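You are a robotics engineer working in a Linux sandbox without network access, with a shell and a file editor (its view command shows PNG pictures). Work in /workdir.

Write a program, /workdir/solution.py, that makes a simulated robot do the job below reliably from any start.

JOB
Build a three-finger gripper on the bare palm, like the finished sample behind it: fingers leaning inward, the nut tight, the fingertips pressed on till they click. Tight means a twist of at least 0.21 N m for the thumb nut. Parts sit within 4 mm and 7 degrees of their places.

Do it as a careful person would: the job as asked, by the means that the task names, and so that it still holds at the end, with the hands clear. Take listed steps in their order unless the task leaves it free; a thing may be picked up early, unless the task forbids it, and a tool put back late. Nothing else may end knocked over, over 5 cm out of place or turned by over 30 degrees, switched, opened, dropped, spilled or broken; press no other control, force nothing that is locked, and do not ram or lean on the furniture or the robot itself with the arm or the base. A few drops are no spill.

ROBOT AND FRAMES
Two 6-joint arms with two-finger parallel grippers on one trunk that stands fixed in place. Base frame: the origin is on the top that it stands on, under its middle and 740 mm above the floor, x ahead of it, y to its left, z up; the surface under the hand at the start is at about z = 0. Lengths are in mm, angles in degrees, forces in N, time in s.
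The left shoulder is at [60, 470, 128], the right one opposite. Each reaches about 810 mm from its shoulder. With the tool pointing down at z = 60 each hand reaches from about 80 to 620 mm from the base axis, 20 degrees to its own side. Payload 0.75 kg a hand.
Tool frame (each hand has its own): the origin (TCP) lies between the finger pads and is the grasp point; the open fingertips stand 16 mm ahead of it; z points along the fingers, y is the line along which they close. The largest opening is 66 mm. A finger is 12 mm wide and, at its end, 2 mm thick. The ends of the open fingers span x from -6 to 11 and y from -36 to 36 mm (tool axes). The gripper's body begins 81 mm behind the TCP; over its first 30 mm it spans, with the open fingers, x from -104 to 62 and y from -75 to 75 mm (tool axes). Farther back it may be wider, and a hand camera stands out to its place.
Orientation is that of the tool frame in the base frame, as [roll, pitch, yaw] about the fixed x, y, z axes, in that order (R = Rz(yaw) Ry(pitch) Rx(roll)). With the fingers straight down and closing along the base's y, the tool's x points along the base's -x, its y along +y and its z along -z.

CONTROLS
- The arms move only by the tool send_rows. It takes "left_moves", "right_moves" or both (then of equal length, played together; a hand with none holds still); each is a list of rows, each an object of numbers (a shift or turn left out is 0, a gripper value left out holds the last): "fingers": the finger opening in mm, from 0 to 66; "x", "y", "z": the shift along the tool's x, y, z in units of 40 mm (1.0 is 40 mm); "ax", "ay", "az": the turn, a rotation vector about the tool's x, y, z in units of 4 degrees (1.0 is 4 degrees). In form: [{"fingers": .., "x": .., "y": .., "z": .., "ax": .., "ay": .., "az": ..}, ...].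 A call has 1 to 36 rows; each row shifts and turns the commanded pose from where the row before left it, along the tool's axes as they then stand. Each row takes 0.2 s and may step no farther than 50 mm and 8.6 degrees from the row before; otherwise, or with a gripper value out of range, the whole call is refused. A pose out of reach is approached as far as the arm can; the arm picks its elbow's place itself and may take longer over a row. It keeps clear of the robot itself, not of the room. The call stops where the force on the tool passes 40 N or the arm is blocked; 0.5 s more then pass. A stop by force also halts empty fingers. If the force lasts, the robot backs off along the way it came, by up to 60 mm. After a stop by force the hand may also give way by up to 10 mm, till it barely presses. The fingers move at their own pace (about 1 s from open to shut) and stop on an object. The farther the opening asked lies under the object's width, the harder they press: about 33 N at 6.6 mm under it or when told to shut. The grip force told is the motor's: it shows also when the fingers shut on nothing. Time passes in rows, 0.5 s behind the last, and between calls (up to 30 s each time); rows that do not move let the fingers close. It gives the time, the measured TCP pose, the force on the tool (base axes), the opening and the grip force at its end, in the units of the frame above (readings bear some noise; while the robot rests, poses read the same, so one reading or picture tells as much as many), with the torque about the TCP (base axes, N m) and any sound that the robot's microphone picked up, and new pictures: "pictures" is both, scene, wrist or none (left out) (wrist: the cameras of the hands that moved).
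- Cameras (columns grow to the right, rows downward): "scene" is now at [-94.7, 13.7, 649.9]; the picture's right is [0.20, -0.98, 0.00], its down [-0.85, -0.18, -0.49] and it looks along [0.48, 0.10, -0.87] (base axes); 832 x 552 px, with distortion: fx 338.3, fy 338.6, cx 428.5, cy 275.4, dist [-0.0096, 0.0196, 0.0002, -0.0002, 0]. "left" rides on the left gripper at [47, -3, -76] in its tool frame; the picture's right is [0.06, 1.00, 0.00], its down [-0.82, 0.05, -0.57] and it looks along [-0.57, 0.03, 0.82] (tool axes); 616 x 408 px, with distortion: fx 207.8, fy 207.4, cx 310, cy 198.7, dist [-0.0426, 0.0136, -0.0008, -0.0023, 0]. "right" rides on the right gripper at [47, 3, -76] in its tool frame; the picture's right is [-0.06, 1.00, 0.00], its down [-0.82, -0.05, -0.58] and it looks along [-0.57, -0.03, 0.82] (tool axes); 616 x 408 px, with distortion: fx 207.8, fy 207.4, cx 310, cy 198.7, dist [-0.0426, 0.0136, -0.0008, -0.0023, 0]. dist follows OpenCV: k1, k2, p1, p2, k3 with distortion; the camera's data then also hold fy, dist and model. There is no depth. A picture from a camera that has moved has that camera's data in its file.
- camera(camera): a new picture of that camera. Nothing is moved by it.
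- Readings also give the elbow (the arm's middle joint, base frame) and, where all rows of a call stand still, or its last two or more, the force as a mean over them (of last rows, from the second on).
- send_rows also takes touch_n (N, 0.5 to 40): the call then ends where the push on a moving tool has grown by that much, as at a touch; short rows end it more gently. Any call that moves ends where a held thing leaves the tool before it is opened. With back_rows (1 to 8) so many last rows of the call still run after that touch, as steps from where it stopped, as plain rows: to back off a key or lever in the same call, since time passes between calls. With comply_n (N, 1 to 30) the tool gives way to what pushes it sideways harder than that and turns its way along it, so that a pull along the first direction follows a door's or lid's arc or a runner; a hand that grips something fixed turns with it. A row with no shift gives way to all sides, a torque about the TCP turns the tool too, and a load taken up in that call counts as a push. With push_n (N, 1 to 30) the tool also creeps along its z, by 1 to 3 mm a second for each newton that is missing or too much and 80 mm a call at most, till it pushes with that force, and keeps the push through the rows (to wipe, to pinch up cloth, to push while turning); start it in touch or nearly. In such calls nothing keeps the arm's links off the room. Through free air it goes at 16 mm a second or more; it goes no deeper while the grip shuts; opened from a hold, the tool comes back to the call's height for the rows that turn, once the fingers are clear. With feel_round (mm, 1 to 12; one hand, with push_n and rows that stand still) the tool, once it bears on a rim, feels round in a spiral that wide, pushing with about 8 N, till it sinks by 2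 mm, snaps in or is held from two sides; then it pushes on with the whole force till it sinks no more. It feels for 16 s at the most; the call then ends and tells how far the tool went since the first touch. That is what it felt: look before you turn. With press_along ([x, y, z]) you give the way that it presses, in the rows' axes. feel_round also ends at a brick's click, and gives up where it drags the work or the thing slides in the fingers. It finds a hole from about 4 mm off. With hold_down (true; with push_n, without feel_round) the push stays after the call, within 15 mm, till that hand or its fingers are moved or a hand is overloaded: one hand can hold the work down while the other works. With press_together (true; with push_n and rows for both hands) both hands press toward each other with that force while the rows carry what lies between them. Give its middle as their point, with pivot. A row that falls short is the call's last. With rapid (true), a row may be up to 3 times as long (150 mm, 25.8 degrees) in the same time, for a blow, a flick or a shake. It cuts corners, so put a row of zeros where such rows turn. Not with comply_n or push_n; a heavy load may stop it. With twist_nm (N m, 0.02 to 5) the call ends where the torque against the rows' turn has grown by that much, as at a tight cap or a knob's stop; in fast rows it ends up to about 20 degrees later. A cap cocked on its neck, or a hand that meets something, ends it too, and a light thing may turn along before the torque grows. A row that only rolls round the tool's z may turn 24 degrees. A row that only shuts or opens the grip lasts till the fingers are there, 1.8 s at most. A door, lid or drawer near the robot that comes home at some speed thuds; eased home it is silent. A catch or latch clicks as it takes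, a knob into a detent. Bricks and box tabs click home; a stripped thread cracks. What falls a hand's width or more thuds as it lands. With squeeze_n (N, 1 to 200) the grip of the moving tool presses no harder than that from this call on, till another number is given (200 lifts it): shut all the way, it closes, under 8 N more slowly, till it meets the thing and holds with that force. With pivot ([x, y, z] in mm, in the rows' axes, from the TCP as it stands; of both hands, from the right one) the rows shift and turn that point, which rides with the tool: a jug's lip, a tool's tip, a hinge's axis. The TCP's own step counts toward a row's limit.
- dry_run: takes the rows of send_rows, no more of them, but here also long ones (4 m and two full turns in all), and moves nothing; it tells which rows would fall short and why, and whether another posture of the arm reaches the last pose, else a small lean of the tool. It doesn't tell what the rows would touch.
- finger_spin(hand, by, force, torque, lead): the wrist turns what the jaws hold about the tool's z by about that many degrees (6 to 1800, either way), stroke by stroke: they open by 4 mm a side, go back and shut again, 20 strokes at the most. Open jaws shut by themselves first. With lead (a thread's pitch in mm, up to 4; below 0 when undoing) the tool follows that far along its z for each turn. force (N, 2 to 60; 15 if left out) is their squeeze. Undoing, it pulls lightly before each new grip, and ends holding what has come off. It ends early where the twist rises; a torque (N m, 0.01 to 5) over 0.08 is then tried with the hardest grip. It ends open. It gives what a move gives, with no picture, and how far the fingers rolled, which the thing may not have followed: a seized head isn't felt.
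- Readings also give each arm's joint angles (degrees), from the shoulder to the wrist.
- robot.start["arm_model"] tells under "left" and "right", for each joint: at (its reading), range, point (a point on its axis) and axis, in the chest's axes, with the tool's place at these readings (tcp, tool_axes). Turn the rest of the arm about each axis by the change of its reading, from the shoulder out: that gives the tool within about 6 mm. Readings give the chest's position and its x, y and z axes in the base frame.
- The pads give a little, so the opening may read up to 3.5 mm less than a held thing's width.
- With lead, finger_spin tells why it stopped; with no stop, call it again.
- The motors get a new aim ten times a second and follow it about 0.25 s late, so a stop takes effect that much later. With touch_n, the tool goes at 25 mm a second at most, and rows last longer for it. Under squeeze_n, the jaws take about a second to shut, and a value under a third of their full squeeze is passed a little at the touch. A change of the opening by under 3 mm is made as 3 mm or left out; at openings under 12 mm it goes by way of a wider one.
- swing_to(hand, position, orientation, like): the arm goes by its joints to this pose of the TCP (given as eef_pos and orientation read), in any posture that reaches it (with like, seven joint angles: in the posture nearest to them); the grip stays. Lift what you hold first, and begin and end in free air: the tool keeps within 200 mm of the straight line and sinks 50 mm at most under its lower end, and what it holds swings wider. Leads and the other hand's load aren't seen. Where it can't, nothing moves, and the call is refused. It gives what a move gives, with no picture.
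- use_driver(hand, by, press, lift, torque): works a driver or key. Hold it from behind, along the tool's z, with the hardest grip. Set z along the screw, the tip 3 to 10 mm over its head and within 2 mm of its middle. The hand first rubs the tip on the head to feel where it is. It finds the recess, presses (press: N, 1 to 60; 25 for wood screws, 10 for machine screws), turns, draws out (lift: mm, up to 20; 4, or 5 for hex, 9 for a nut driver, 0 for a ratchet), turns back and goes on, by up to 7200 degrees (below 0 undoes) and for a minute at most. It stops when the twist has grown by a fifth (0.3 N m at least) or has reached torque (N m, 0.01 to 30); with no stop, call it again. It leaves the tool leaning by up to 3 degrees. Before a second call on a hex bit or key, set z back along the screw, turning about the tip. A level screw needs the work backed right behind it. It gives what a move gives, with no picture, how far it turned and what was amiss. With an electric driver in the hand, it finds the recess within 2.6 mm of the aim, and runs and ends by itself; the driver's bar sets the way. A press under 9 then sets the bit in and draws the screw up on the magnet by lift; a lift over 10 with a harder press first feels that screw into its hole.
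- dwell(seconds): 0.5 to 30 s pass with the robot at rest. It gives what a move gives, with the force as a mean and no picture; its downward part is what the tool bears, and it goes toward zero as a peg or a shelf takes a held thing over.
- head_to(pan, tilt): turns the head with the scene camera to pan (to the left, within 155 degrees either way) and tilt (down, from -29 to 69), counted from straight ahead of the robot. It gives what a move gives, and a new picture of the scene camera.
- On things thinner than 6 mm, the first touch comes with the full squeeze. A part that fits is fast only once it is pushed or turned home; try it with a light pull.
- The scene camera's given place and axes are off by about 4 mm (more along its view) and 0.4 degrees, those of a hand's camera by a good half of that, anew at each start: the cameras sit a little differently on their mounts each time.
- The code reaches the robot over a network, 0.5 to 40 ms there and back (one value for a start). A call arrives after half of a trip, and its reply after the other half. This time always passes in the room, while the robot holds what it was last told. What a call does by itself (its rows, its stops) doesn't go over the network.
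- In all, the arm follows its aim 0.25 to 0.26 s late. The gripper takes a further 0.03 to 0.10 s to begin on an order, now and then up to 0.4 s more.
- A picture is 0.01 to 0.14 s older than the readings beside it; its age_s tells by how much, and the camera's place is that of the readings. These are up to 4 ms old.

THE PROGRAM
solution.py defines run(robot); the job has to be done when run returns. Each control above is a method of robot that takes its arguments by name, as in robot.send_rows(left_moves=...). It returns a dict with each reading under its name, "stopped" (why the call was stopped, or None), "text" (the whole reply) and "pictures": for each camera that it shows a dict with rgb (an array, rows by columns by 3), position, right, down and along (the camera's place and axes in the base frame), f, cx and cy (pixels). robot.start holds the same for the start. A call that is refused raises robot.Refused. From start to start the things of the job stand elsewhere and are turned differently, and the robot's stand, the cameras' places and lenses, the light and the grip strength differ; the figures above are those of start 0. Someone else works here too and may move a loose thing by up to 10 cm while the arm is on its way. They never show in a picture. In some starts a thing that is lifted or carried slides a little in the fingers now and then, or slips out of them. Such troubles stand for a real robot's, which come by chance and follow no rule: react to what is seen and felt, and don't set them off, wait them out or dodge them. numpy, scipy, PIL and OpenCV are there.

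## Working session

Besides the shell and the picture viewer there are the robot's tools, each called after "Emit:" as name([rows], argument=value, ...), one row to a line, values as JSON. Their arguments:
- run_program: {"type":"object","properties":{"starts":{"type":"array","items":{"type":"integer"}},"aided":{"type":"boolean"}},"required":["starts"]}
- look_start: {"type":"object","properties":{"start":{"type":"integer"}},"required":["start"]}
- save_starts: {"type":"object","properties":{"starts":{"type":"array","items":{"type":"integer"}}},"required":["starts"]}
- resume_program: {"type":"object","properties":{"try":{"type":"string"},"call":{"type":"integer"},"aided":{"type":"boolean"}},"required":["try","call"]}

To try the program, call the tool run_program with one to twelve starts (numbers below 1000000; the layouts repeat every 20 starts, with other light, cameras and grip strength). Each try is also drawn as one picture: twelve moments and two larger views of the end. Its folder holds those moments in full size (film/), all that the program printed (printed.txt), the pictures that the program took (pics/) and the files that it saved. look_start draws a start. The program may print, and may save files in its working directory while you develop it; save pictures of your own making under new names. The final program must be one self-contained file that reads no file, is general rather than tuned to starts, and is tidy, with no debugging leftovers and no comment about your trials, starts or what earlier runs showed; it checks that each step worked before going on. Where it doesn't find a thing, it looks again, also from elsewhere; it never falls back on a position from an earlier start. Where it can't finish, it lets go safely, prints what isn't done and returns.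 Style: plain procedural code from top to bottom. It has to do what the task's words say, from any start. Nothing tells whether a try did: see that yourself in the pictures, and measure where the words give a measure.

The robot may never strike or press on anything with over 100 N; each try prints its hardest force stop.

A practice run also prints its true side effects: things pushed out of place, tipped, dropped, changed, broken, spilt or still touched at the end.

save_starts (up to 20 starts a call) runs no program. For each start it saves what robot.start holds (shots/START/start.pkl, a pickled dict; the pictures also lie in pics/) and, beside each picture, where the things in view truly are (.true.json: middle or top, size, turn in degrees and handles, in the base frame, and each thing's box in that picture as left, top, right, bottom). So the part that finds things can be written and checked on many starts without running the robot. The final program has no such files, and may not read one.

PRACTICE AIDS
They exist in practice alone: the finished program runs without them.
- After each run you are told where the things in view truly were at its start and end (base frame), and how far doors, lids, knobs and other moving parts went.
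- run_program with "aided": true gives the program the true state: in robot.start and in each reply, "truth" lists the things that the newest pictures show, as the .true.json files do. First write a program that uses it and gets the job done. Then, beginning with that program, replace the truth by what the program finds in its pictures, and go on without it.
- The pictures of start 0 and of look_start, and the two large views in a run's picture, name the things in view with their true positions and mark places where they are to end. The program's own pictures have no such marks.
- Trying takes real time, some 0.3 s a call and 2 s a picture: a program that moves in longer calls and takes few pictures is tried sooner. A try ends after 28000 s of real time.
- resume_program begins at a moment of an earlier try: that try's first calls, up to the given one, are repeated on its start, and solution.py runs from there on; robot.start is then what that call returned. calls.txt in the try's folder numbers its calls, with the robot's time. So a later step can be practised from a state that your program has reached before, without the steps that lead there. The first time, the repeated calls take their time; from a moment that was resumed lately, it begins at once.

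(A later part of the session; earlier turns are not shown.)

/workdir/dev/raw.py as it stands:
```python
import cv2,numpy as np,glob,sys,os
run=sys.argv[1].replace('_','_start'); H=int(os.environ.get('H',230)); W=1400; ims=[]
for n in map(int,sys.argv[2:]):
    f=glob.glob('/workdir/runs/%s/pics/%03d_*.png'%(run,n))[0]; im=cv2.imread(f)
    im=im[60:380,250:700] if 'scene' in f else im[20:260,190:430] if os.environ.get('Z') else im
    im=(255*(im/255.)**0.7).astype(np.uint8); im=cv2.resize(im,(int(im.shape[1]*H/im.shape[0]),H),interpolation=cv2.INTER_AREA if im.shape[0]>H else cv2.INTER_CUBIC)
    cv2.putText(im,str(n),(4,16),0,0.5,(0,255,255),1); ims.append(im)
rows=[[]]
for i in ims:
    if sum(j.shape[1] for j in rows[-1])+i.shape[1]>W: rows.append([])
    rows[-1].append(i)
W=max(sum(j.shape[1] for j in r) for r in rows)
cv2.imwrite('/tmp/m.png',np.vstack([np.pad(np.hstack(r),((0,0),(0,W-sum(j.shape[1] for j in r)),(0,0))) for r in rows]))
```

Emit:
run_program(starts=[281,282,283,284,285,286,287,288,289,290,291,292])

```text
start 281: the program ran to its end; ended at 778 s after 502 calls; force stops 0; side effects: none; picture: runs/043_start281/film.png
truly, at the start (base frame, mm): gripper palm middle [241.0, -91.0, 48.0], turned 120.0 degrees; clamp plate middle [455.0, -58.0, 11.0], turned -71.0 degrees; knuckle middle [344.0, 163.0, 19.0], turned -106.0 degrees; gripper finger middle [334.0, -241.0, 55.0], turned -69.0 degrees; knuckle middle [433.0, 30.0, 19.0], turned 96.0 degrees; gripper finger middle [354.0, -293.0, 55.0], turned -69.0 degrees; knuckle middle [91.0, 102.0, 19.0], turned 15.0 degrees; gripper finger middle [373.0, -344.0, 55.0], turned -69.0 degrees; thumb nut middle [396.0, 145.0, 8.0], turned -7.0 degrees; rubber fingertip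 middle [176.0, -236.0, 14.0], turned -77.0 degrees; rubber fingertip middle [196.0, -346.0, 14.0], turned -103.0 degrees; rubber fingertip middle [133.0, -321.0, 14.0], turned -84.0 degrees; calculator middle [640.0, 440.0, 10.0], turned -91.0 degrees; finger holder middle [355.0, -296.0, 12.0], turned -69.0 degrees
truly, at the end (base frame, mm): gripper palm middle [240.0, -94.0, 48.0], turned 120.0 degrees; clamp plate middle [239.0, -93.0, 69.0], turned -59.0 degrees; knuckle middle [205.0, -113.0, 65.0], turned -150.0 degrees; gripper finger middle [201.0, -115.0, 115.0], turned -150.0 degrees; knuckle middle [241.0, -53.0, 65.0], turned 90.0 degrees; gripper finger middle [279.0, -116.0, 115.0], turned -30.0 degrees; knuckle middle [275.0, -114.0, 65.0], turned -30.0 degrees; gripper finger middle [241.0, -49.0, 115.0], turned 90.0 degrees; thumb nut middle [240.0, -94.0, 87.0], turned -54.0 degrees; rubber fingertip middle [272.0, -112.0, 168.0], turned -78.0 degrees; rubber fingertip middle [241.0, -57.0, 168.0], turned -58.0 degrees; rubber fingertip middle [208.0, -111.0, 168.0], turned -40.0 degrees; finger holder middle [354.0, -296.0, 12.0], turned -69.0 degrees; safety goggles middle [640.0, -640.0, 37.0], turned -77.0 degrees
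The gripper is built.

start 282: the program ran to its end; ended at 793 s after 503 calls; force stops 0; side effects: none; picture: runs/043_start282/film.png
truly, at the start (base frame, mm): gripper palm middle [269.0, -64.0, 48.0], turned -94.0 degrees; clamp plate middle [436.0, 101.0, 11.0], turned 141.0 degrees; knuckle middle [429.0, 182.0, 19.0], turned -47.0 degrees; gripper finger middle [489.0, -68.0, 55.0], turned -87.0 degrees; knuckle middle [388.0, 9.0, 19.0], turned -123.0 degrees; gripper finger middle [492.0, -123.0, 55.0], turned -87.0 degrees; knuckle middle [268.0, 321.0, 19.0], turned -96.0 degrees; gripper finger middle [495.0, -178.0, 55.0], turned -87.0 degrees; thumb nut middle [329.0, 127.0, 8.0], turned -44.0 degrees; rubber fingertip middle [134.0, -132.0, 14.0], turned 37.0 degrees; rubber fingertip middle [201.0, -240.0, 14.0], turned 15.0 degrees; rubber fingertip middle [137.0, -274.0, 14.0], turned -90.0 degrees; finger holder middle [492.0, -127.0, 12.0], turned -87.0 degrees
truly, at the end (base frame, mm): gripper palm middle [268.0, -65.0, 48.0], turned -95.0 degrees; clamp plate middle [269.0, -64.0, 69.0], turned 124.0 degrees; knuckle middle [309.0, -68.0, 65.0], turned -5.0 degrees; gripper finger middle [313.0, -68.0, 115.0], turned -5.0 degrees; knuckle middle [245.0, -98.0, 65.0], turned -125.0 degrees; gripper finger middle [249.0, -24.0, 115.0], turned 115.0 degrees; knuckle middle [251.0, -29.0, 65.0], turned 115.0 degrees; gripper finger middle [243.0, -101.0, 115.0], turned -125.0 degrees; thumb nut middle [268.0, -65.0, 87.0], turned -84.0 degrees; rubber fingertip middle [248.0, -94.0, 168.0], turned 17.0 degrees; rubber fingertip middle [305.0, -67.0, 168.0], turned 24.0 degrees; rubber fingertip middle [253.0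, -32.0, 168.0], turned -111.0 degrees; safety goggles middle [640.0, -540.0, 37.0], turned -77.0 degrees
The gripper is built.

start 283: the program ran to its end; ended at 813 s after 536 calls; force stops 0; side effects: none; picture: runs/043_start283/film.png
truly, at the start (base frame, mm): gripper palm middle [278.0, -44.0, 48.0], turned 151.0 degrees; clamp plate middle [305.0, 119.0, 11.0], turned -151.0 degrees; knuckle middle [432.0, 97.0, 19.0], turned 28.0 degrees; gripper finger middle [390.0, -191.0, 55.0], turned -76.0 degrees; knuckle middle [444.0, 19.0, 19.0], turned 25.0 degrees; gripper finger middle [403.0, -245.0, 55.0], turned -76.0 degrees; knuckle middle [341.0, 335.0, 19.0], turned -72.0 degrees; gripper finger middle [416.0, -298.0, 55.0], turned -76.0 degrees; thumb nut middle [213.0, 122.0, 8.0], turned 84.0 degrees; rubber fingertip middle [142.0, -103.0, 14.0], turned -67.0 degrees; rubber fingertip middle [274.0, -207.0, 14.0], turned -107.0 degrees; rubber fingertip middle [104.0, -301.0, 14.0], turned -65.0 degrees; finger holder middle [404.0, -248.0, 12.0], turned -76.0 degrees
truly, at the end (base frame, mm): gripper palm middle [276.0, -47.0, 48.0], turned 151.0 degrees; clamp plate middle [277.0, -46.0, 69.0], turned -167.0 degrees; knuckle middle [255.0, -12.0, 65.0], turned 121.0 degrees; gripper finger middle [255.0, -86.0, 115.0], turned -120.0 degrees; knuckle middle [317.0, -46.0, 65.0], turned 1.0 degrees; gripper finger middle [321.0, -46.0, 115.0], turned 1.0 degrees; knuckle middle [257.0, -82.0, 65.0], turned -119.0 degrees; gripper finger middle [253.0, -8.0, 115.0], turned 121.0 degrees; thumb nut middle [276.0, -47.0, 87.0], turned 57.0 degrees; rubber fingertip middle [259.0, -78.0, 168.0], turned -89.0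 degrees; rubber fingertip middle [313.0, -46.0, 168.0], turned -77.0 degrees; rubber fingertip middle [257.0, -16.0, 167.0], turned -94.0 degrees; safety goggles middle [590.0, -540.0, 37.0], turned -77.0 degrees; finger holder middle [400.0, -249.0, 12.0], turned -77.0 degrees; calculator middle [590.0, 540.0, 10.0], turned -91.0 degrees
The gripper is built.

start 284: the program ran to its end; ended at 817 s after 497 calls; force stops 0; side effects: none; picture: runs/043_start284/film.png
truly, at the start (base frame, mm): gripper palm middle [162.0, -58.0, 48.0], turned -171.0 degrees; clamp plate middle [387.0, -45.0, 11.0], turned 26.0 degrees; knuckle middle [298.0, -136.0, 19.0], turned -172.0 degrees; gripper finger middle [363.0, -229.0, 55.0], turned -112.0 degrees; knuckle middle [118.0, 220.0, 19.0], turned 83.0 degrees; gripper finger middle [342.0, -280.0, 55.0], turned -112.0 degrees; knuckle middle [357.0, 229.0, 19.0], turned -2.0 degrees; gripper finger middle [321.0, -331.0, 55.0], turned -112.0 degrees; thumb nut middle [264.0, 116.0, 8.0], turned -85.0 degrees; rubber fingertip middle [32.0, -103.0, 14.0], turned -10.0 degrees; rubber fingertip middle [100.0, -181.0, 14.0], turned -1.0 degrees; rubber fingertip middle [90.0, -241.0, 14.0], turned -127.0 degrees; finger holder middle [341.0, -283.0, 12.0], turned -112.0 degrees; safety goggles middle [540.0, -590.0, 37.0], turned -77.0 degrees
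truly, at the end (base frame, mm): gripper palm middle [161.0, -60.0, 48.0], turned -172.0 degrees; clamp plate middle [161.0, -60.0, 69.0], turned 53.0 degrees; knuckle middle [124.0, -44.0, 65.0], turned 158.0 degrees; gripper finger middle [167.0, -104.0, 115.0], turned -83.0 degrees; knuckle middle [167.0, -100.0, 65.0], turned -82.0 degrees; gripper finger middle [120.0, -42.0, 115.0], turned 158.0 degrees; knuckle middle [193.0, -35.0, 65.0], turned 38.0 degrees; gripper finger middle [197.0, -32.0, 115.0], turned 38.0 degrees; thumb nut middle [161.0, -60.0, 87.0], turned -123.0 degrees; rubber fingertip middle [190.0, -37.0, 168.0], turned 72.0 degrees; rubber fingertip middle [166.0, -96.0, 168.0], turned 23.0 degrees; rubber fingertip middle [127.0, -45.0, 168.0], turned -134.0 degrees; finger holder middle [340.0, -284.0, 12.0], turned -112.0 degrees; safety goggles middle [540.0, -590.0, 37.0], turned -77.0 degrees; calculator middle [540.0, 490.0, 10.0], turned -91.0 degrees
The gripper is built.

start 285: the program ran to its end; ended at 803 s after 505 calls; force stops 0; side effects: none; picture: runs/043_start285/film.png
truly, at the start (base frame, mm): gripper palm middle [349.0, -89.0, 48.0], turned -71.0 degrees; clamp plate middle [391.0, 120.0, 11.0], turned 6.0 degrees; knuckle middle [432.0, 230.0, 19.0], turned -119.0 degrees; gripper finger middle [378.0, -247.0, 55.0], turned -88.0 degrees; knuckle middle [245.0, 48.0, 19.0], turned 120.0 degrees; gripper finger middle [381.0, -302.0, 55.0], turned -88.0 degrees; knuckle middle [496.0, 236.0, 19.0], turned 135.0 degrees; gripper finger middle [383.0, -357.0, 55.0], turned -88.0 degrees; thumb nut middle [465.0, 160.0, 8.0], turned -75.0 degrees; rubber fingertip middle [156.0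, -156.0, 14.0], turned -112.0 degrees; rubber fingertip middle [147.0, -215.0, 14.0], turned 132.0 degrees; rubber fingertip middle [154.0, -301.0, 14.0], turned -78.0 degrees; finger holder middle [381.0, -305.0, 12.0], turned -88.0 degrees
truly, at the end (base frame, mm): gripper palm middle [348.0, -90.0, 48.0], turned -71.0 degrees; clamp plate middle [348.0, -90.0, 69.0], turned -46.0 degrees; knuckle middle [340.0, -130.0, 65.0], turned -102.0 degrees; gripper finger middle [339.0, -134.0, 115.0], turned -102.0 degrees; knuckle middle [318.0, -63.0, 65.0], turned 139.0 degrees; gripper finger middle [315.0, -60.0, 115.0], turned 137.0 degrees; knuckle middle [387.0, -77.0, 65.0], turned 19.0 degrees; gripper finger middle [391.0, -75.0, 115.0], turned 18.0 degrees; thumb nut middle [348.0, -90.0, 87.0], turned 167.0 degrees; rubber fingertip middle [341.0, -126.0, 168.0], turned -108.0 degrees; rubber fingertip middle [321.0, -66.0, 168.0], turned 122.0 degrees; rubber fingertip middle [383.0, -78.0, 168.0], turned 153.0 degrees; finger holder middle [379.0, -306.0, 12.0], turned -88.0 degrees; safety goggles middle [640.0, -590.0, 37.0], turned -77.0 degrees; calculator middle [640.0, 490.0, 10.0], turned -91.0 degrees
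The gripper is built.

start 286: the program ran to its end; ended at 1840 s after 821 calls; force stops 0; side effects: none; picture: runs/043_start286/film.png
truly, at the start (base frame, mm): gripper palm middle [166.0, -17.0, 48.0], turned -69.0 degrees; clamp plate middle [-103.0, 290.0, 11.0], turned 152.0 degrees; knuckle middle [38.0, -176.0, 19.0], turned -122.0 degrees; gripper finger middle [318.0, -156.0, 9.0], turned 70.0 degrees; knuckle middle [323.0, -38.0, 19.0], turned -147.0 degrees; gripper finger middle [285.0, -258.0, 55.0], turned -118.0 degrees; knuckle middle [315.0, 277.0, 19.0], turned -138.0 degrees; gripper finger middle [260.0, -307.0, 55.0], turned -118.0 degrees; thumb nut middle [81.0, 227.0, 8.0], turned -161.0 degrees; rubber fingertip middle [31.0, -104.0, 14.0], turned -125.0 degrees; rubber fingertip middle [105.0, -136.0, 14.0], turned 121.0 degrees; rubber fingertip middle [76.0, -255.0, 14.0], turned -35.0 degrees; finger holder middle [284.0, -261.0, 12.0], turned -118.0 degrees
truly, at the end (base frame, mm): gripper palm middle [167.0, -17.0, 48.0], turned -69.0 degrees; clamp plate middle [167.0, -17.0, 69.0], turned -145.0 degrees; knuckle middle [204.0, -3.0, 65.0], turned 20.0 degrees; gripper finger middle [318.0, -156.0, 9.0], turned 70.0 degrees; knuckle middle [160.0, -57.0, 65.0], turned -100.0 degrees; gripper finger middle [285.0, -258.0, 55.0], turned -118.0 degrees; knuckle middle [136.0, 8.0, 65.0], turned 141.0 degrees; gripper finger middle [260.0, -307.0, 55.0], turned -118.0 degrees; rubber fingertip middle [31.0, -104.0, 14.0], turned -125.0 degrees; rubber fingertip middle [105.0, -136.0, 14.0], turned 121.0 degrees; rubber fingertip middle [76.0, -255.0, 14.0], turned -35.0 degrees; safety goggles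 middle [490.0, -540.0, 37.0], turned -77.0 degrees; finger holder middle [284.0, -261.0, 12.0], turned -118.0 degrees; calculator middle [490.0, 540.0, 10.0], turned -91.0 degrees
Trouble: the nut does not sit in its seat
Trouble: no loose nut is in sight
Trouble: no loose nut is in sight
Trouble: no loose nut is in sight
Trouble: no loose nut is in sight
Trouble: no loose nut is in sight
Trouble: no loose nut is in sight
Trouble: no loose nut is in sight
Trouble: no loose nut is in sight
Trouble: no loose nut is in sight
Trouble: no loose nut is in sight
Trouble: no loose nut is in sight
Trouble: no loose nut is in sight
Trouble: no loose nut is in sight
Trouble: no loose nut is in sight
Trouble: no loose nut is in sight
Trouble: no loose nut is in sight
Trouble: no loose nut is in sight
Trouble: no loose nut is in sight
Trouble: no loose nut is in sight
Trouble: no loose nut is in sight
Not done: nut (0 of 1 done), finger (0 of 3 done), tip (0 of 3 done)

start 287: the program ran to its end; ended at 950 s after 573 calls; force stops 0; side effects: none; picture: runs/043_start287/film.png
truly, at the start (base frame, mm): gripper palm middle [159.0, 70.0, 48.0], turned -92.0 degrees; clamp plate middle [258.0, -69.0, 11.0], turned 177.0 degrees; knuckle middle [155.0, 206.0, 19.0], turned -42.0 degrees; gripper finger middle [280.0, -178.0, 55.0], turned -73.0 degrees; knuckle middle [86.0, -64.0, 19.0], turned -140.0 degrees; gripper finger middle [296.0, -231.0, 55.0], turned -73.0 degrees; knuckle middle [20.0, 108.0, 19.0], turned -56.0 degrees; gripper finger middle [312.0, -283.0, 55.0], turned -73.0 degrees; thumb nut middle [311.0, 275.0, 8.0], turned -27.0 degrees; rubber fingertip middle [96.0, -172.0, 14.0], turned -90.0 degrees; rubber fingertip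 middle [194.0, -201.0, 14.0], turned 102.0 degrees; rubber fingertip middle [175.0, -284.0, 14.0], turned -106.0 degrees; finger holder middle [297.0, -234.0, 12.0], turned -73.0 degrees; safety goggles middle [490.0, -540.0, 37.0], turned -77.0 degrees
truly, at the end (base frame, mm): gripper palm middle [235.0, 97.0, 48.0], turned -94.0 degrees; clamp plate middle [235.0, 98.0, 69.0], turned -172.0 degrees; knuckle middle [213.0, 64.0, 65.0], turned -124.0 degrees; gripper finger middle [216.0, 137.0, 115.0], turned 117.0 degrees; knuckle middle [218.0, 133.0, 65.0], turned 116.0 degrees; gripper finger middle [280.0, 94.0, 115.0], turned -6.0 degrees; knuckle middle [275.0, 94.0, 65.0], turned -4.0 degrees; gripper finger middle [210.0, 61.0, 115.0], turned -124.0 degrees; thumb nut middle [235.0, 97.0, 87.0], turned -67.0 degrees; rubber fingertip middle [221.0, 129.0, 168.0], turned -65.0 degrees; rubber fingertip middle [215.0, 68.0, 168.0], turned 53.0 degrees; rubber fingertip middle [272.0, 95.0, 168.0], turned 9.0 degrees; safety goggles middle [490.0, -540.0, 37.0], turned -77.0 degrees; calculator middle [490.0, 540.0, 10.0], turned -91.0 degrees; finger holder middle [296.0, -235.0, 12.0], turned -73.0 degrees
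Trouble: the palm is not where it was seen
The gripper is built.

start 288: the program ran to its end; ended at 878 s after 587 calls; force stops 0; side effects: none; picture: runs/043_start288/film.png
truly, at the start (base frame, mm): gripper palm middle [260.0, 52.0, 48.0], turned 80.0 degrees; clamp plate middle [298.0, 186.0, 11.0], turned -4.0 degrees; knuckle middle [193.0, 181.0, 19.0], turned 75.0 degrees; gripper finger middle [422.0, -73.0, 55.0], turned -87.0 degrees; knuckle middle [237.0, -83.0, 19.0], turned -100.0 degrees; gripper finger middle [424.0, -128.0, 55.0], turned -87.0 degrees; knuckle middle [215.0, 330.0, 19.0], turned -88.0 degrees; gripper finger middle [427.0, -182.0, 55.0], turned -87.0 degrees; thumb nut middle [281.0, 322.0, 8.0], turned -98.0 degrees; rubber fingertip middle [269.0, -161.0, 14.0], turned -110.0 degrees; rubber fingertip middle [322.0, -198.0, 14.0], turned -56.0 degrees; rubber fingertip middle [112.0, -166.0, 14.0], turned -81.0 degrees; finger holder middle [424.0, -131.0, 12.0], turned -87.0 degrees
truly, at the end (base frame, mm): gripper palm middle [260.0, 53.0, 48.0], turned 79.0 degrees; clamp plate middle [260.0, 52.0, 69.0], turned 0.0 degrees; knuckle middle [286.0, 83.0, 65.0], turned 49.0 degrees; gripper finger middle [215.0, 61.0, 115.0], turned 170.0 degrees; knuckle middle [220.0, 60.0, 65.0], turned 169.0 degrees; gripper finger middle [275.0, 11.0, 115.0], turned -71.0 degrees; knuckle middle [273.0, 16.0, 65.0], turned -71.0 degrees; gripper finger middle [289.0, 87.0, 115.0], turned 50.0 degrees; thumb nut middle [260.0, 53.0, 87.0], turned -161.0 degrees; rubber fingertip middle [272.0, 19.0, 168.0], turned -91.0 degrees; rubber fingertip middle [224.0, 60.0, 168.0], turned -23.0 degrees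; rubber fingertip middle [283.0, 80.0, 168.0], turned -44.0 degrees; safety goggles middle [590.0, -540.0, 37.0], turned -77.0 degrees; calculator middle [590.0, 540.0, 10.0], turned -91.0 degrees
The gripper is built.

start 289: the program ran to its end; ended at 770 s after 491 calls; force stops 0; side effects: none; picture: runs/043_start289/film.png
truly, at the start (base frame, mm): gripper palm middle [262.0, -126.0, 48.0], turned -122.0 degrees; clamp plate middle [154.0, 42.0, 11.0], turned 28.0 degrees; knuckle middle [281.0, 72.0, 19.0], turned -24.0 degrees; gripper finger middle [303.0, -279.0, 55.0], turned -78.0 degrees; knuckle middle [134.0, 166.0, 19.0], turned -142.0 degrees; gripper finger middle [315.0, -333.0, 55.0], turned -78.0 degrees; knuckle middle [341.0, 223.0, 19.0], turned -121.0 degrees; gripper finger middle [326.0, -387.0, 55.0], turned -78.0 degrees; thumb nut middle [323.0, 165.0, 8.0], turned -8.0 degrees; rubber fingertip middle [119.0, -144.0, 14.0], turned 158.0 degrees; rubber fingertip middle [220.0, -324.0, 14.0], turned -76.0 degrees; rubber fingertip middle [137.0, -284.0, 14.0], turned -85.0 degrees; finger holder middle [315.0, -336.0, 12.0], turned -78.0 degrees
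truly, at the end (base frame, mm): gripper palm middle [261.0, -128.0, 48.0], turned -123.0 degrees; clamp plate middle [262.0, -128.0, 69.0], turned 11.0 degrees; knuckle middle [295.0, -149.0, 65.0], turned -33.0 degrees; gripper finger middle [222.0, -149.0, 115.0], turned -153.0 degrees; knuckle middle [226.0, -147.0, 65.0], turned -153.0 degrees; gripper finger middle [299.0, -152.0, 115.0], turned -33.0 degrees; knuckle middle [263.0, -88.0, 65.0], turned 88.0 degrees; gripper finger middle [263.0, -83.0, 115.0], turned 88.0 degrees; thumb nut middle [261.0, -128.0, 87.0], turned 4.0 degrees; rubber fingertip middle [263.0, -92.0, 168.0], turned 171.0 degrees; rubber fingertip middle [292.0, -147.0, 168.0], turned -63.0 degrees; rubber fingertip middle [229.0, -146.0, 168.0], turned -117.0 degrees; finger holder middle [315.0, -336.0, 12.0], turned -79.0 degrees; safety goggles middle [590.0, -640.0, 37.0], turned -77.0 degrees; calculator middle [590.0, 440.0, 10.0], turned -91.0 degrees
The gripper is built.

start 290: the program ran to its end; ended at 781 s after 499 calls; force stops 0; side effects: none; picture: runs/043_start290/film.png
truly, at the start (base frame, mm): gripper palm middle [279.0, -46.0, 48.0], turned -45.0 degrees; clamp plate middle [229.0, 285.0, 11.0], turned 29.0 degrees; knuckle middle [404.0, -186.0, 19.0], turned 82.0 degrees; gripper finger middle [347.0, -291.0, 55.0], turned -89.0 degrees; knuckle middle [445.0, 59.0, 19.0], turned -100.0 degrees; gripper finger middle [348.0, -346.0, 55.0], turned -89.0 degrees; knuckle middle [283.0, 124.0, 19.0], turned 26.0 degrees; gripper finger middle [348.0, -401.0, 55.0], turned -89.0 degrees; thumb nut middle [452.0, 240.0, 8.0], turned 39.0 degrees; rubber fingertip middle [206.0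, -264.0, 14.0], turned 174.0 degrees; rubber fingertip middle [147.0, -322.0, 14.0], turned -43.0 degrees; rubber fingertip middle [269.0, -314.0, 14.0], turned -151.0 degrees; finger holder middle [348.0, -350.0, 12.0], turned -89.0 degrees
truly, at the end (base frame, mm): gripper palm middle [279.0, -47.0, 48.0], turned -47.0 degrees; clamp plate middle [280.0, -48.0, 69.0], turned -31.0 degrees; knuckle middle [241.0, -35.0, 65.0], turned 163.0 degrees; gripper finger middle [290.0, -91.0, 115.0], turned -77.0 degrees; knuckle middle [289.0, -87.0, 65.0], turned -77.0 degrees; gripper finger middle [237.0, -34.0, 115.0], turned 163.0 degrees; knuckle middle [309.0, -19.0, 65.0], turned 43.0 degrees; gripper finger middle [312.0, -16.0, 115.0], turned 43.0 degrees; thumb nut middle [279.0, -47.0, 87.0], turned -8.0 degrees; rubber fingertip middle [245.0, -36.0, 168.0], turned 174.0 degrees; rubber fingertip middle [306.0, -22.0, 167.0], turned -162.0 degrees; rubber fingertip middle [288.0, -83.0, 168.0], turned -151.0 degrees; finger holder middle [347.0, -350.0, 12.0], turned -90.0 degrees; safety goggles middle [640.0, -640.0, 37.0], turned -77.0 degrees
The gripper is built.

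start 291: the program ran to its end; ended at 852 s after 543 calls; force stops 0; side effects: none; picture: runs/043_start291/film.png
truly, at the start (base frame, mm): gripper palm middle [342.0, -79.0, 48.0], turned -110.0 degrees; clamp plate middle [190.0, -24.0, 11.0], turned 31.0 degrees; knuckle middle [465.0, 77.0, 19.0], turned 17.0 degrees; gripper finger middle [365.0, -244.0, 55.0], turned -101.0 degrees; knuckle middle [187.0, 133.0, 19.0], turned 57.0 degrees; gripper finger middle [354.0, -298.0, 55.0], turned -101.0 degrees; knuckle middle [372.0, 176.0, 19.0], turned 145.0 degrees; gripper finger middle [343.0, -352.0, 55.0], turned -101.0 degrees; thumb nut middle [248.0, 94.0, 8.0], turned 92.0 degrees; rubber fingertip middle [192.0, -237.0, 14.0], turned -66.0 degrees; rubber fingertip middle [144.0, -217.0, 14.0], turned -58.0 degrees; rubber fingertip middle [231.0, -357.0, 14.0], turned -79.0 degrees; finger holder middle [353.0, -302.0, 12.0], turned -101.0 degrees
truly, at the end (base frame, mm): gripper palm middle [342.0, -80.0, 48.0], turned -110.0 degrees; clamp plate middle [342.0, -80.0, 69.0], turned 25.0 degrees; knuckle middle [380.0, -94.0, 65.0], turned -20.0 degrees; gripper finger middle [308.0, -109.0, 115.0], turned -140.0 degrees; knuckle middle [312.0, -106.0, 65.0], turned -141.0 degrees; gripper finger middle [384.0, -96.0, 115.0], turned -20.0 degrees; knuckle middle [335.0, -40.0, 65.0], turned 100.0 degrees; gripper finger middle [334.0, -36.0, 115.0], turned 100.0 degrees; thumb nut middle [342.0, -80.0, 87.0], turned 39.0 degrees; rubber fingertip middle [315.0, -103.0, 168.0], turned -88.0 degrees; rubber fingertip middle [336.0, -44.0, 168.0], turned -169.0 degrees; rubber fingertip middle [376.0, -93.0, 168.0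], turned -55.0 degrees; finger holder middle [352.0, -301.0, 12.0], turned -101.0 degrees; safety goggles middle [640.0, -590.0, 37.0], turned -77.0 degrees; calculator middle [640.0, 490.0, 10.0], turned -91.0 degrees
The gripper is built.

start 292: the program ran to its end; ended at 763 s after 497 calls; force stops 0; side effects: none; picture: runs/043_start292/film.png
truly, at the start (base frame, mm): gripper palm middle [275.0, -131.0, 48.0], turned -61.0 degrees; clamp plate middle [142.0, 47.0, 11.0], turned 1.0 degrees; knuckle middle [82.0, 150.0, 19.0], turned -108.0 degrees; gripper finger middle [398.0, -298.0, 55.0], turned -112.0 degrees; knuckle middle [398.0, 172.0, 19.0], turned 24.0 degrees; gripper finger middle [377.0, -349.0, 55.0], turned -112.0 degrees; knuckle middle [333.0, -3.0, 19.0], turned 171.0 degrees; gripper finger middle [357.0, -400.0, 55.0], turned -112.0 degrees; thumb nut middle [304.0, 261.0, 8.0], turned 90.0 degrees; rubber fingertip middle [262.0, -277.0, 14.0], turned -64.0 degrees; rubber fingertip middle [140.0, -272.0, 14.0], turned -116.0 degrees; rubber fingertip middle [180.0, -335.0, 14.0], turned -78.0 degrees; finger holder middle [376.0, -353.0, 12.0], turned -112.0 degrees; calculator middle [590.0, 440.0, 10.0], turned -91.0 degrees
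truly, at the end (base frame, mm): gripper palm middle [274.0, -132.0, 48.0], turned -62.0 degrees; clamp plate middle [274.0, -132.0, 69.0], turned -16.0 degrees; knuckle middle [273.0, -173.0, 65.0], turned -92.0 degrees; gripper finger middle [272.0, -177.0, 115.0], turned -93.0 degrees; knuckle middle [310.0, -113.0, 65.0], turned 28.0 degrees; gripper finger middle [236.0, -108.0, 115.0], turned 147.0 degrees; knuckle middle [240.0, -110.0, 65.0], turned 147.0 degrees; gripper finger middle [314.0, -111.0, 115.0], turned 27.0 degrees; thumb nut middle [274.0, -132.0, 87.0], turned -63.0 degrees; rubber fingertip middle [244.0, -113.0, 168.0], turned -53.0 degrees; rubber fingertip middle [307.0, -115.0, 168.0], turned -167.0 degrees; rubber fingertip middle [273.0, -169.0, 168.0], turned -34.0 degrees; finger holder middle [375.0, -353.0, 12.0], turned -112.0 degrees; safety goggles middle [590.0, -640.0, 37.0], turned -77.0 degrees; calculator middle [590.0, 440.0, 10.0], turned -91.0 degrees
The gripper is built.
```

```bash
cd /workdir; ls runs/043_start286/pics | grep png | tr '\n' ' ' | cut -c1-1500; echo; cat src/j_mount.py
```

```text
000_left.png 000_right.png 000_scene.png 006_scene.png 011_left.png 014_left.png 017_left.png 019_left.png 023_left.png 029_right.png 032_right.png 035_right.png 038_right.png 041_right.png 044_scene.png 048_right.png 051_right.png 059_right.png 062_right.png 066_right.png 076_right.png 081_left.png 083_left.png 090_left.png 094_left.png 099_left.png 110_left.png 115_right.png 117_right.png 126_right.png 130_right.png 135_right.png 147_right.png 152_left.png 154_left.png 161_left.png 163_left.png 169_left.png 183_left.png 187_left.png 189_left.png 195_left.png 198_left.png 201_left.png 209_left.png 215_scene.png 216_scene.png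 217_scene.png 220_right.png 222_right.png 226_right.png 229_left.png 231_left.png 234_left.png 236_left.png 239_right.png 241_right.png 244_right.png 246_right.png 250_scene.png 251_scene.png 252_scene.png 255_right.png 257_right.png 260_right.png 264_left.png 266_left.png 268_left.png 271_left.png 274_right.png 276_right.png 278_right.png 280_right.png 284_scene.png 285_scene.png 286_scene.png 289_right.png 291_right.png 294_right.png 298_left.png 300_left.png 302_left.png 304_left.png 307_right.png 309_right.png 312_right.png 314_right.png 318_scene.png 319_scene.png 320_scene.png 323_right.png 325_right.png 328_right.png 332_left.png 334_left.png 336_left.png 338_left.png 341_right.png 343_right.png 345_right.png 348_right.png 352_scene.png 353_scene.png 354_scene.png 357_right.png 359_right.png 362_right.png 366_left.png 368_left.png 370_left.png 372



# ---------------------------------------------------------------- mounting

def see_host(cell, view, host, turned=2.0):
    """Corrects the pose of what stands on the table under the host, and of the host on it, which may be turned that far."""
    root = host
    while root.on:
        root = root.on
    fit = track(cell, view, root, (3, 3, 2, 1, 1, turned), 5)
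    for reach, yaws in ((8, range(-9, 10, 3)), (40, range(-32, 33, 4))):
        if fit.share < 0.65:
            fit = max(fit, track(cell, view, root, (reach, reach, 2, 1, 1, 3), reach, yaws), key=lambda fit: fit.share)
    if fit.share < 0.45:
        raise Trouble(f"the {root.kind} is not where it was seen")
    shift_all(cell, root, fit.change)
    doubt = (0.7, 0.7, 0.5, 0.4, 0.4, turned / 2)
    fit = fit_edges(view, bodies_of([host]), all_but(cell, [host]), shift(*middle_of(host)), doubt)
    if fit.share > 0.5:
        shift_all(cell, host, fit.change)


def over_seat(carry, height):
    """The tool's pose that holds the part in line with its seat, that high over it."""
    return shift(*carry.aside, height) @ seat_pose(carry.seat) @ carry.spin @ inv(carry.arm.grip)


def offset_from_seat(carry):
    return (tool_pose(carry.arm) @ carry.arm.grip - seat_pose(carry.seat))[:3, 3]


def check_way_up(arm, view):
    """A round part that was taken the wrong way up shows far more edges when it is fitted that way."""
    thing, tool = arm.held, tool_pose(arm)
    fit, other = (best_fit(view, [[(thing.shape, tool @ arm.grip @ change)]], [], (3, 0.5, 3, 0.7, 4, 0.7), 10, tool)
                  for change in LOOK_ALIKES[thing.kind])
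    if other.share > 0.6 and other.amount > 1.35 * fit.amount:
        thing.pose, arm.grasp = min(itertools.product(alike(thing.kind, other.pose), GRASPS[thing.kind]),
                                    key=lambda pair: norm(to_step(inv(tool) @ pair[0] @ pair[1].pose)))
        arm.grip = inv(tool) @ thing.pose
        raise Trouble(f"the {thing.kind} is held upside down")


def see_both(cell, carry, turned):
    view = wrist_view(carry.arm)
    if carry.seat.kind in ("nut", "tip"):
        check_way_up(carry.arm, view)
    see_grip(carry.arm, view)
    see_host(cell, view, carry.seat.host, turned)


def lower(carry, height):
    nudge(carry.arm, over_seat(carry, height), carry.arm.grip[:3, 3])
    return offset_from_seat(carry)[2]


def line_up(cell, carry, aside):
    """Brings the held part down to just over its seat in steady steps, which the joints follow best.

    From low down the part hides its seat, so that look hardly tells how the host is turned.
    """
    arm, entry = carry.arm, carry.seat.entry
    carry.aside = aside
    if offset_from_seat(carry)[2] < entry + 20:
        move_straight(arm, shift(z=entry + 26 - offset_from_seat(carry)[2]) @ tool_pose(arm), 8)
    see_both(cell, carry, 2)
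    move_straight(arm, over_seat(carry, entry + 26))
    move_straight(arm, over_seat(carry, entry + 17))
    for _ in range(3):
        if offset_from_seat(carry)[2] > entry + 10:
            lower(carry, max(entry + 7, offset_from_seat(carry)[2] - 6))
    see_both(cell, carry, 0.15)
    lower(carry, entry + 3)
    if norm(offset_from_seat(carry)[:2] - aside) > 0.8:
        lower(carry, min(offset_from_seat(carry)[2], entry + 3) - 1)


def enter(cell, carry, depth):
    """Lowers the held part that far into or onto its seat.

    On the rim it is shifted under a light push; if that fails, it is lifted and lined up anew, at last a little aside.
    The height at which it met the rim tells how far the camera misjudges its distance.
    """
    arm, entry, misjudged = carry.arm, carry.seat.entry, np.zeros(2)
    for aside in ((0, 0), (0, 0), (0, 0), (1, 0), (-0.5, 0.9), (-0.5, -0.9)):
        line_up(cell, carry, misjudged + aside)
        free, touches = min(arm.force[2], 3), 0
        for _ in range(8):
            push = arm.force[2] - free
            touches += push > 4
            if push > 14 or touches > 3:
                break
            if lower(carry, offset_from_seat(carry)[2] - np.clip(4.5 - 0.7 * push, -1, 4.5)) < entry - depth:
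                return
        ray = tool_pose(arm)[:3, :3] @ (arm.grip[:3, 3] - arm.mount[:3, 3])
        misjudged = 0.7 * np.clip(offset_from_seat(carry)[2] - entry, -3, 3) * ray[:2] / min(ray[2], -0.6 * norm(ray))
    arm.failed = [over_seat(carry, 0)]
    raise Trouble(f"the {carry.seat.kind} does not go in")


def sink(carry):
    """Lowers a part that has entered till it bears on its seat."""
    for _ in range(10):
        height = lower(carry, max(offset_from_seat(carry)[2] - 6, -4))
        if height < 0 or carry.arm.force[2] > (6 if height < 2 else 14):
            break


def fit_seat(cell, view, thing, seat):
    """Looks for the part in its seat, else at any height over it; says whether it shows there and whether it sits in it."""
    for heights in ([0], range(0, int(seat.entry) + 1, 3)):
        guesses = [[(thing.shape, seat_pose(seat) @ shift(z=height))] for height in heights]
        fit = best_fit(view, guesses, all_but(cell, [thing]), (0.5, 0.5, 1.5, 1, 1, 2), 3, keep=4)
        fit.off = to_step(inv(seat_pose(seat)) @ fit.pose)
        inside = silhouette(view, [(thing.shape, fit.pose)]) > silhouette(view, view.hand, 1)
        fit.cover = view.colours[thing.shape.colour][inside].sum() / (inside.sum() + 30)
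        fit.shows = fit.share > 0.42 and fit.cover > 0.25 and norm(fit.off[:2]) < 4
        fit.sits = fit.shows and (thing.kind in ("nut", "tip") or fit.off[2] < 4.5 and norm(fit.off[3:5]) < 5)
        fit.home = fit.sits and fit.share > 0.8 and fit.off[2] < 3
        if fit.sits and fit.share > 0.68:
            break
    return fit


def take_as_seated(thing, seat, fit):
    thing.pose, thing.on = seat_pose(seat) @ from_step(fit.off * [0.5, 0.5, 0, 0, 0, 0.5]), seat.host


def check_seated(cell, arm, thing, seat):
    """Makes sure from a picture that the part sits in its seat; only then does it count as mounted."""
    view = wrist_view(arm)
    see_host(cell, view, seat.host)
    fit = fit_seat(cell, view, thing, seat)
    if not fit.sits:
        forget(cell, thing)
        raise Trouble(f"the {thing.kind} does not sit in its seat")
    take_as_seated(thing, seat, fit)


def mount(cell, carry):
    arm, seat = cell.arms[carry.side], carry.seat
    carry.arm, carry.spin, carry.aside = arm, inv(seat_pose(seat)) @ carry.end, np.zeros(2)
    travel(cell, arm, over_seat(carry, seat.entry + 26))
    if seat.kind == "tip":
        press_on(cell, carry)
        return
    sag = sag_of(arm)
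    enter(cell, carry, 4 if seat.kind == "nut" else 5)
    if seat.kind != "nut":
        sink(carry)
    ease_off(arm, sag)
    check_seated(cell, arm, let_go(arm), seat)


# ---------------------------------------------------------------- the tips

FIRM = 22.0


def push_tip(carry, rim):
    """Pushes the held tip down till it clicks, and eases off. Above the rim's height it pushes lightly, lest the tip cocks.

    Returns its offset from the seat and the push at the end.
    """
    arm = carry.arm
    sag, arm.clicked = sag_of(arm), False
    with contextlib.suppress(Trouble):
        for _ in range(24):
            height = offset_from_seat(carry)[2]
            if arm.clicked or height < -3 or arm.force[2] > (6.5 if height > rim else FIRM):
                break
            lower(carry, height - (3 if height > rim else 4))
    offset, push = offset_from_seat(carry), arm.force[2]
    ease_off(arm, sag)
    return offset, push


def likeliest_aside(misses):
    """Where best to aim after the tip has met the peg's rim at these offsets."""
    spots = np.mgrid[-4:4.1:0.25, -4:4.1:0.25].reshape(2, -1).T
    odds = np.exp(-(spots ** 2).sum(1) / 2.5)
    for miss in misses:
        odds *= 0.03 + ramp(norm(spots - miss[:2], axis=1), 0.7, 2)
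    return max(spots, key=lambda aim: odds[norm(spots - aim, axis=1) < 1.4].sum())


def leave_tip(cell, carry, push):
    """Lets go of a tip on its peg. It is fast if it has clicked, or shows right home after a firm push.

    The jaws open farther than the finger can sway, as rubber may cling to one of them.
    """
    arm, seat = carry.arm, carry.seat
    tip = let_go(arm, 34)
    tip.pose, tip.on, tip.squeezed = seat_pose(seat), seat.host, tool_pose(arm)[:3, 1]
    view = wrist_view(arm)
    see_host(cell, view, seat.host)
    fit = fit_seat(cell, view, tip, seat)
    if fit.cover < 0.2:
        forget(cell, tip)
        raise Trouble("the tip has not stayed on its peg")
    tip.fast = (arm.clicked and fit.sits) or (push > FIRM and fit.home)


def press_on(cell, carry):
    """Presses the held tip onto its peg. From the peg's rim it hops aside, too low to draw the finger out if it was on."""
    line_up(cell, carry, np.zeros(2))
    misses = []
    for least in np.linspace(7, 8, 8):
        rim = np.clip(max((miss[2] for miss in misses), default=0) - 2, least, 10)
        offset, push = push_tip(carry, rim)
        if not carry.arm.clicked and push < 4:
            raise Trouble("the tip meets no peg")
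        if carry.arm.clicked or offset[2] <= rim:
            leave_tip(cell, carry, push)
            return
        misses.append(offset)
        carry.aside = likeliest_aside(misses)
        for hop in (7, 3):
            lower(carry, offset[2] + hop)
    raise Trouble("the tip does not go onto its peg")


def press_home(cell, tip):
    """A tip that is not home may sit cocked. The jaws square it, across the line in which they last held it, and push."""
    seat, carries = seat_of(tip), []
    for pose in alike("tip", tip.pose):
        here = holds(cell, tip, [pose], 35)
        carries.append(best_carry(tip, here, here, seat))
        if here:
            carries[-1].cost += 25 * ((pose @ carries[-1].grasp.pose)[:3, 1] @ tip.squeezed) ** 2
    carry = cheapest(carries)
    if carry.cost == np.inf:
        raise Trouble("no hand reaches the tip")
    arm = carry.arm = cell.arms[carry.side]
    carry.spin, carry.aside = inv(seat_pose(seat)) @ carry.end, np.zeros(2)
    clear_for(cell, arm)
    set_jaws(arm, 56)
    travel(cell, arm, carry.end @ carry.grasp.pose @ shift(z=-STAND_OFF))
    see_host(cell, wrist_view(arm), seat.host)
    tip.pose = shift(z=3) @ seat_pose(seat) @ carry.spin
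    move_straight(arm, tip.pose @ carry.grasp.pose @ shift(z=-26))
    try:
        seize(arm, tip, carry.grasp)
    except Trouble:
        forget(cell, tip)
        raise
    leave_tip(cell, carry, push_tip(carry, np.inf)[1])
    if not tip.fast:
        raise Trouble("the tip does not go home on its peg")


# ---------------------------------------------------------------- the nut

PITCH = 1.25
SWEEP = 140
TIGHT = 0.21
# The wrist's own friction adds about this much to a reading of its twist.
WRIST_DRAG = 0.04
# The TCP's height over the nut's foot at which only the jaws' flat ends hold it. Deeper in, it works its way out.
NUT_REACH = 21.5
# Told to shoulder and elbow, this bears down on the nut with some newtons, which keeps the palm from turning along.
BEAR_DOWN = np.array([0, 1.5, 0.65, 0, 0, 0])


def over_stud(cell, arm, height):
    """The tool's pose, pointing down, with its last joint at zero, that high over the nut's seat."""
    spot = place(cell.palm.pose, (0, 0, PALM_TOP + 22 + height))
    return shift(*spot) @ turn("z", heading(spot - arm.shoulder)) @ DOWN


def see_nut(cell, arm, nut):
    """How high over its seat the nut is on the stud."""
    view, seat = wrist_view(arm), shift(z=PALM_TOP + 22)
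    see_host(cell, view, cell.palm)
    guesses = [[(nut.shape, cell.palm.pose @ seat @ shift(z=height))] for height in range(0, 16, 3)]
    fit = best_fit(view, guesses, all_but(cell, [nut]), (0.3, 0.3, 2, 0.5, 0.5, 1), 2)
    if fit.share < 0.4 or fit.cover < 0.5:
        forget(cell, nut)
        raise Trouble("the nut is not on the stud")
    height = (fit.pose - cell.palm.pose @ seat)[2, 3]
    nut.pose = cell.palm.pose @ seat @ shift(z=height)
    return height


def centre_on_nut(cell, arm, height):
    """Sets the open jaws round the nut, with the wrist's last axis on the stud's and no joint about to slip."""
    for over in (25, 14):
        move_straight(arm, over_stud(cell, arm, height + NUT_REACH + over))
    for over in (7, 1):
        nudge(arm, over_stud(cell, arm, height + NUT_REACH + over), np.zeros(3))
    settle(arm, over_stud(cell, arm, height + NUT_REACH), across=1.0, along=2.5, tries=2)
    shift_command(arm, -arm.slack)


def centred(cell, arm, height):
    miss = miss_of(arm, over_stud(cell, arm, height + NUT_REACH), np.zeros(3))
    return norm(miss[:2]) < 3 and abs(miss[2]) < 4.5


def is_tight(twists):
    """Judged by the three highest twists felt, with some to spare unless many tries have got no more."""
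    snug = sorted(twist for twist in twists if twist > 0.1)
    return len(snug) > 2 and np.mean(snug[-3:]) > TIGHT + (0.05 if len(snug) < 20 else 0.01)


def stroke(cell, arm, height, twists):
    """Turns the nut on by one sweep of the wrist, in short steps near the plate, and notes the twists felt."""
    roll(arm, -SWEEP - arm.q[5])
    set_jaws(arm, 0)
    if not 24 < arm.opening < 32:
        raise Trouble(f"the jaws shut to {arm.opening:.0f} mm on the nut")
    shift_command(arm, BEAR_DOWN)
    for _ in range(30):
        if is_tight(twists) or arm.q[5] > SWEEP - 10 or not centred(cell, arm, height):
            break
        snug = twists[-1] > 0.07 or max(twists) > 0.15
        roll(arm, 4 if snug else min(20 if height < 3 else 70, SWEEP - arm.q[5]))
        twists.append(arm.twist - WRIST_DRAG)
    shift_command(arm, -BEAR_DOWN)
    set_jaws(arm, 42)


def tighten(cell, nut):
    """Runs the nut down its thread and tightens it."""
    arm = min(cell.arms.values(), key=lambda arm: norm(arm.shoulder - nut.pose[:3, 3]))
    clear_for(cell, arm)
    set_jaws(arm, 42)
    travel(cell, arm, over_stud(cell, arm, 56))
    height, twists = see_nut(cell, arm, nut), [0.0]
    for _ in range(14):
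        centre_on_nut(cell, arm, height)
        for _ in range(3):
            if not is_tight(twists) and centred(cell, arm, height):
                stroke(cell, arm, height, twists)
                height = max(0, height - PITCH * SWEEP / 180)
        roll(arm, -arm.q[5])
        move_straight(arm, over_stud(cell, arm, 56), 8)
        height = see_nut(cell, arm, nut)
        twists = twists if height < 3 else [0.0]
        nut.fast = is_tight(twists)
        if nut.fast:
            return
    raise Trouble("the nut does not get tight")
```

View /workdir/runs/043_start286/film.png

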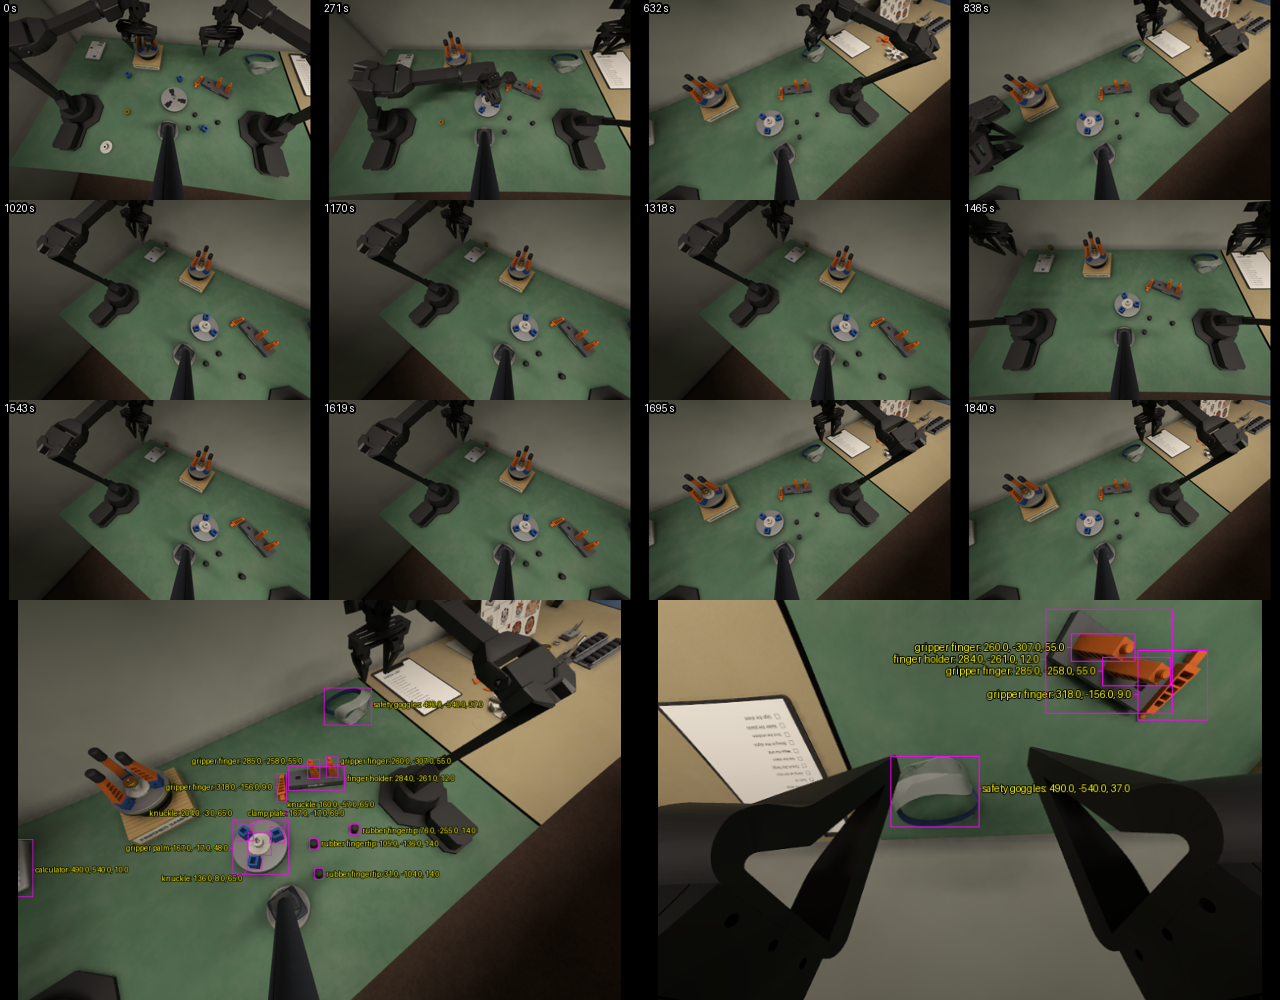

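```bash
cd /workdir && Z=1 H=330 python dev/raw.py 043_286 183 189 195 198 201 209 215 220; grep -n "" runs/043_start286/calls.txt | sed -n 160,185p | cut -c1-60 | tr '\n' ';'
```

```text
160:160 298.4 s send_rows;161:161 299.1 s send_rows;162:162 300.3 s send_rows;163:163 302.4 s send_rows;164:164 303.1 s send_rows;165:165 307.8 s send_rows;166:166 308.6 s send_rows;167:167 310.7 s send_rows;168:168 311.5 s send_rows;169:169 312.2 s send_rows;170:170 316.4 s send_rows;171:171 318.3 s send_rows;172:172 319.3 s send_rows;173:173 320.0 s send_rows;174:174 320.7 s send_rows;175:175 322.1 s send_rows;176:176 323.8 s send_rows;177:177 324.5 s send_rows;178:178 325.9 s send_rows;179:179 327.6 s send_rows;180:180 328.3 s send_rows;181:181 334.2 s send_rows;182:182 335.2 s head_to;183:183 338.3 s head_to;184:184 340.4 s head_to;185:185 341.8 s send_rows;
```

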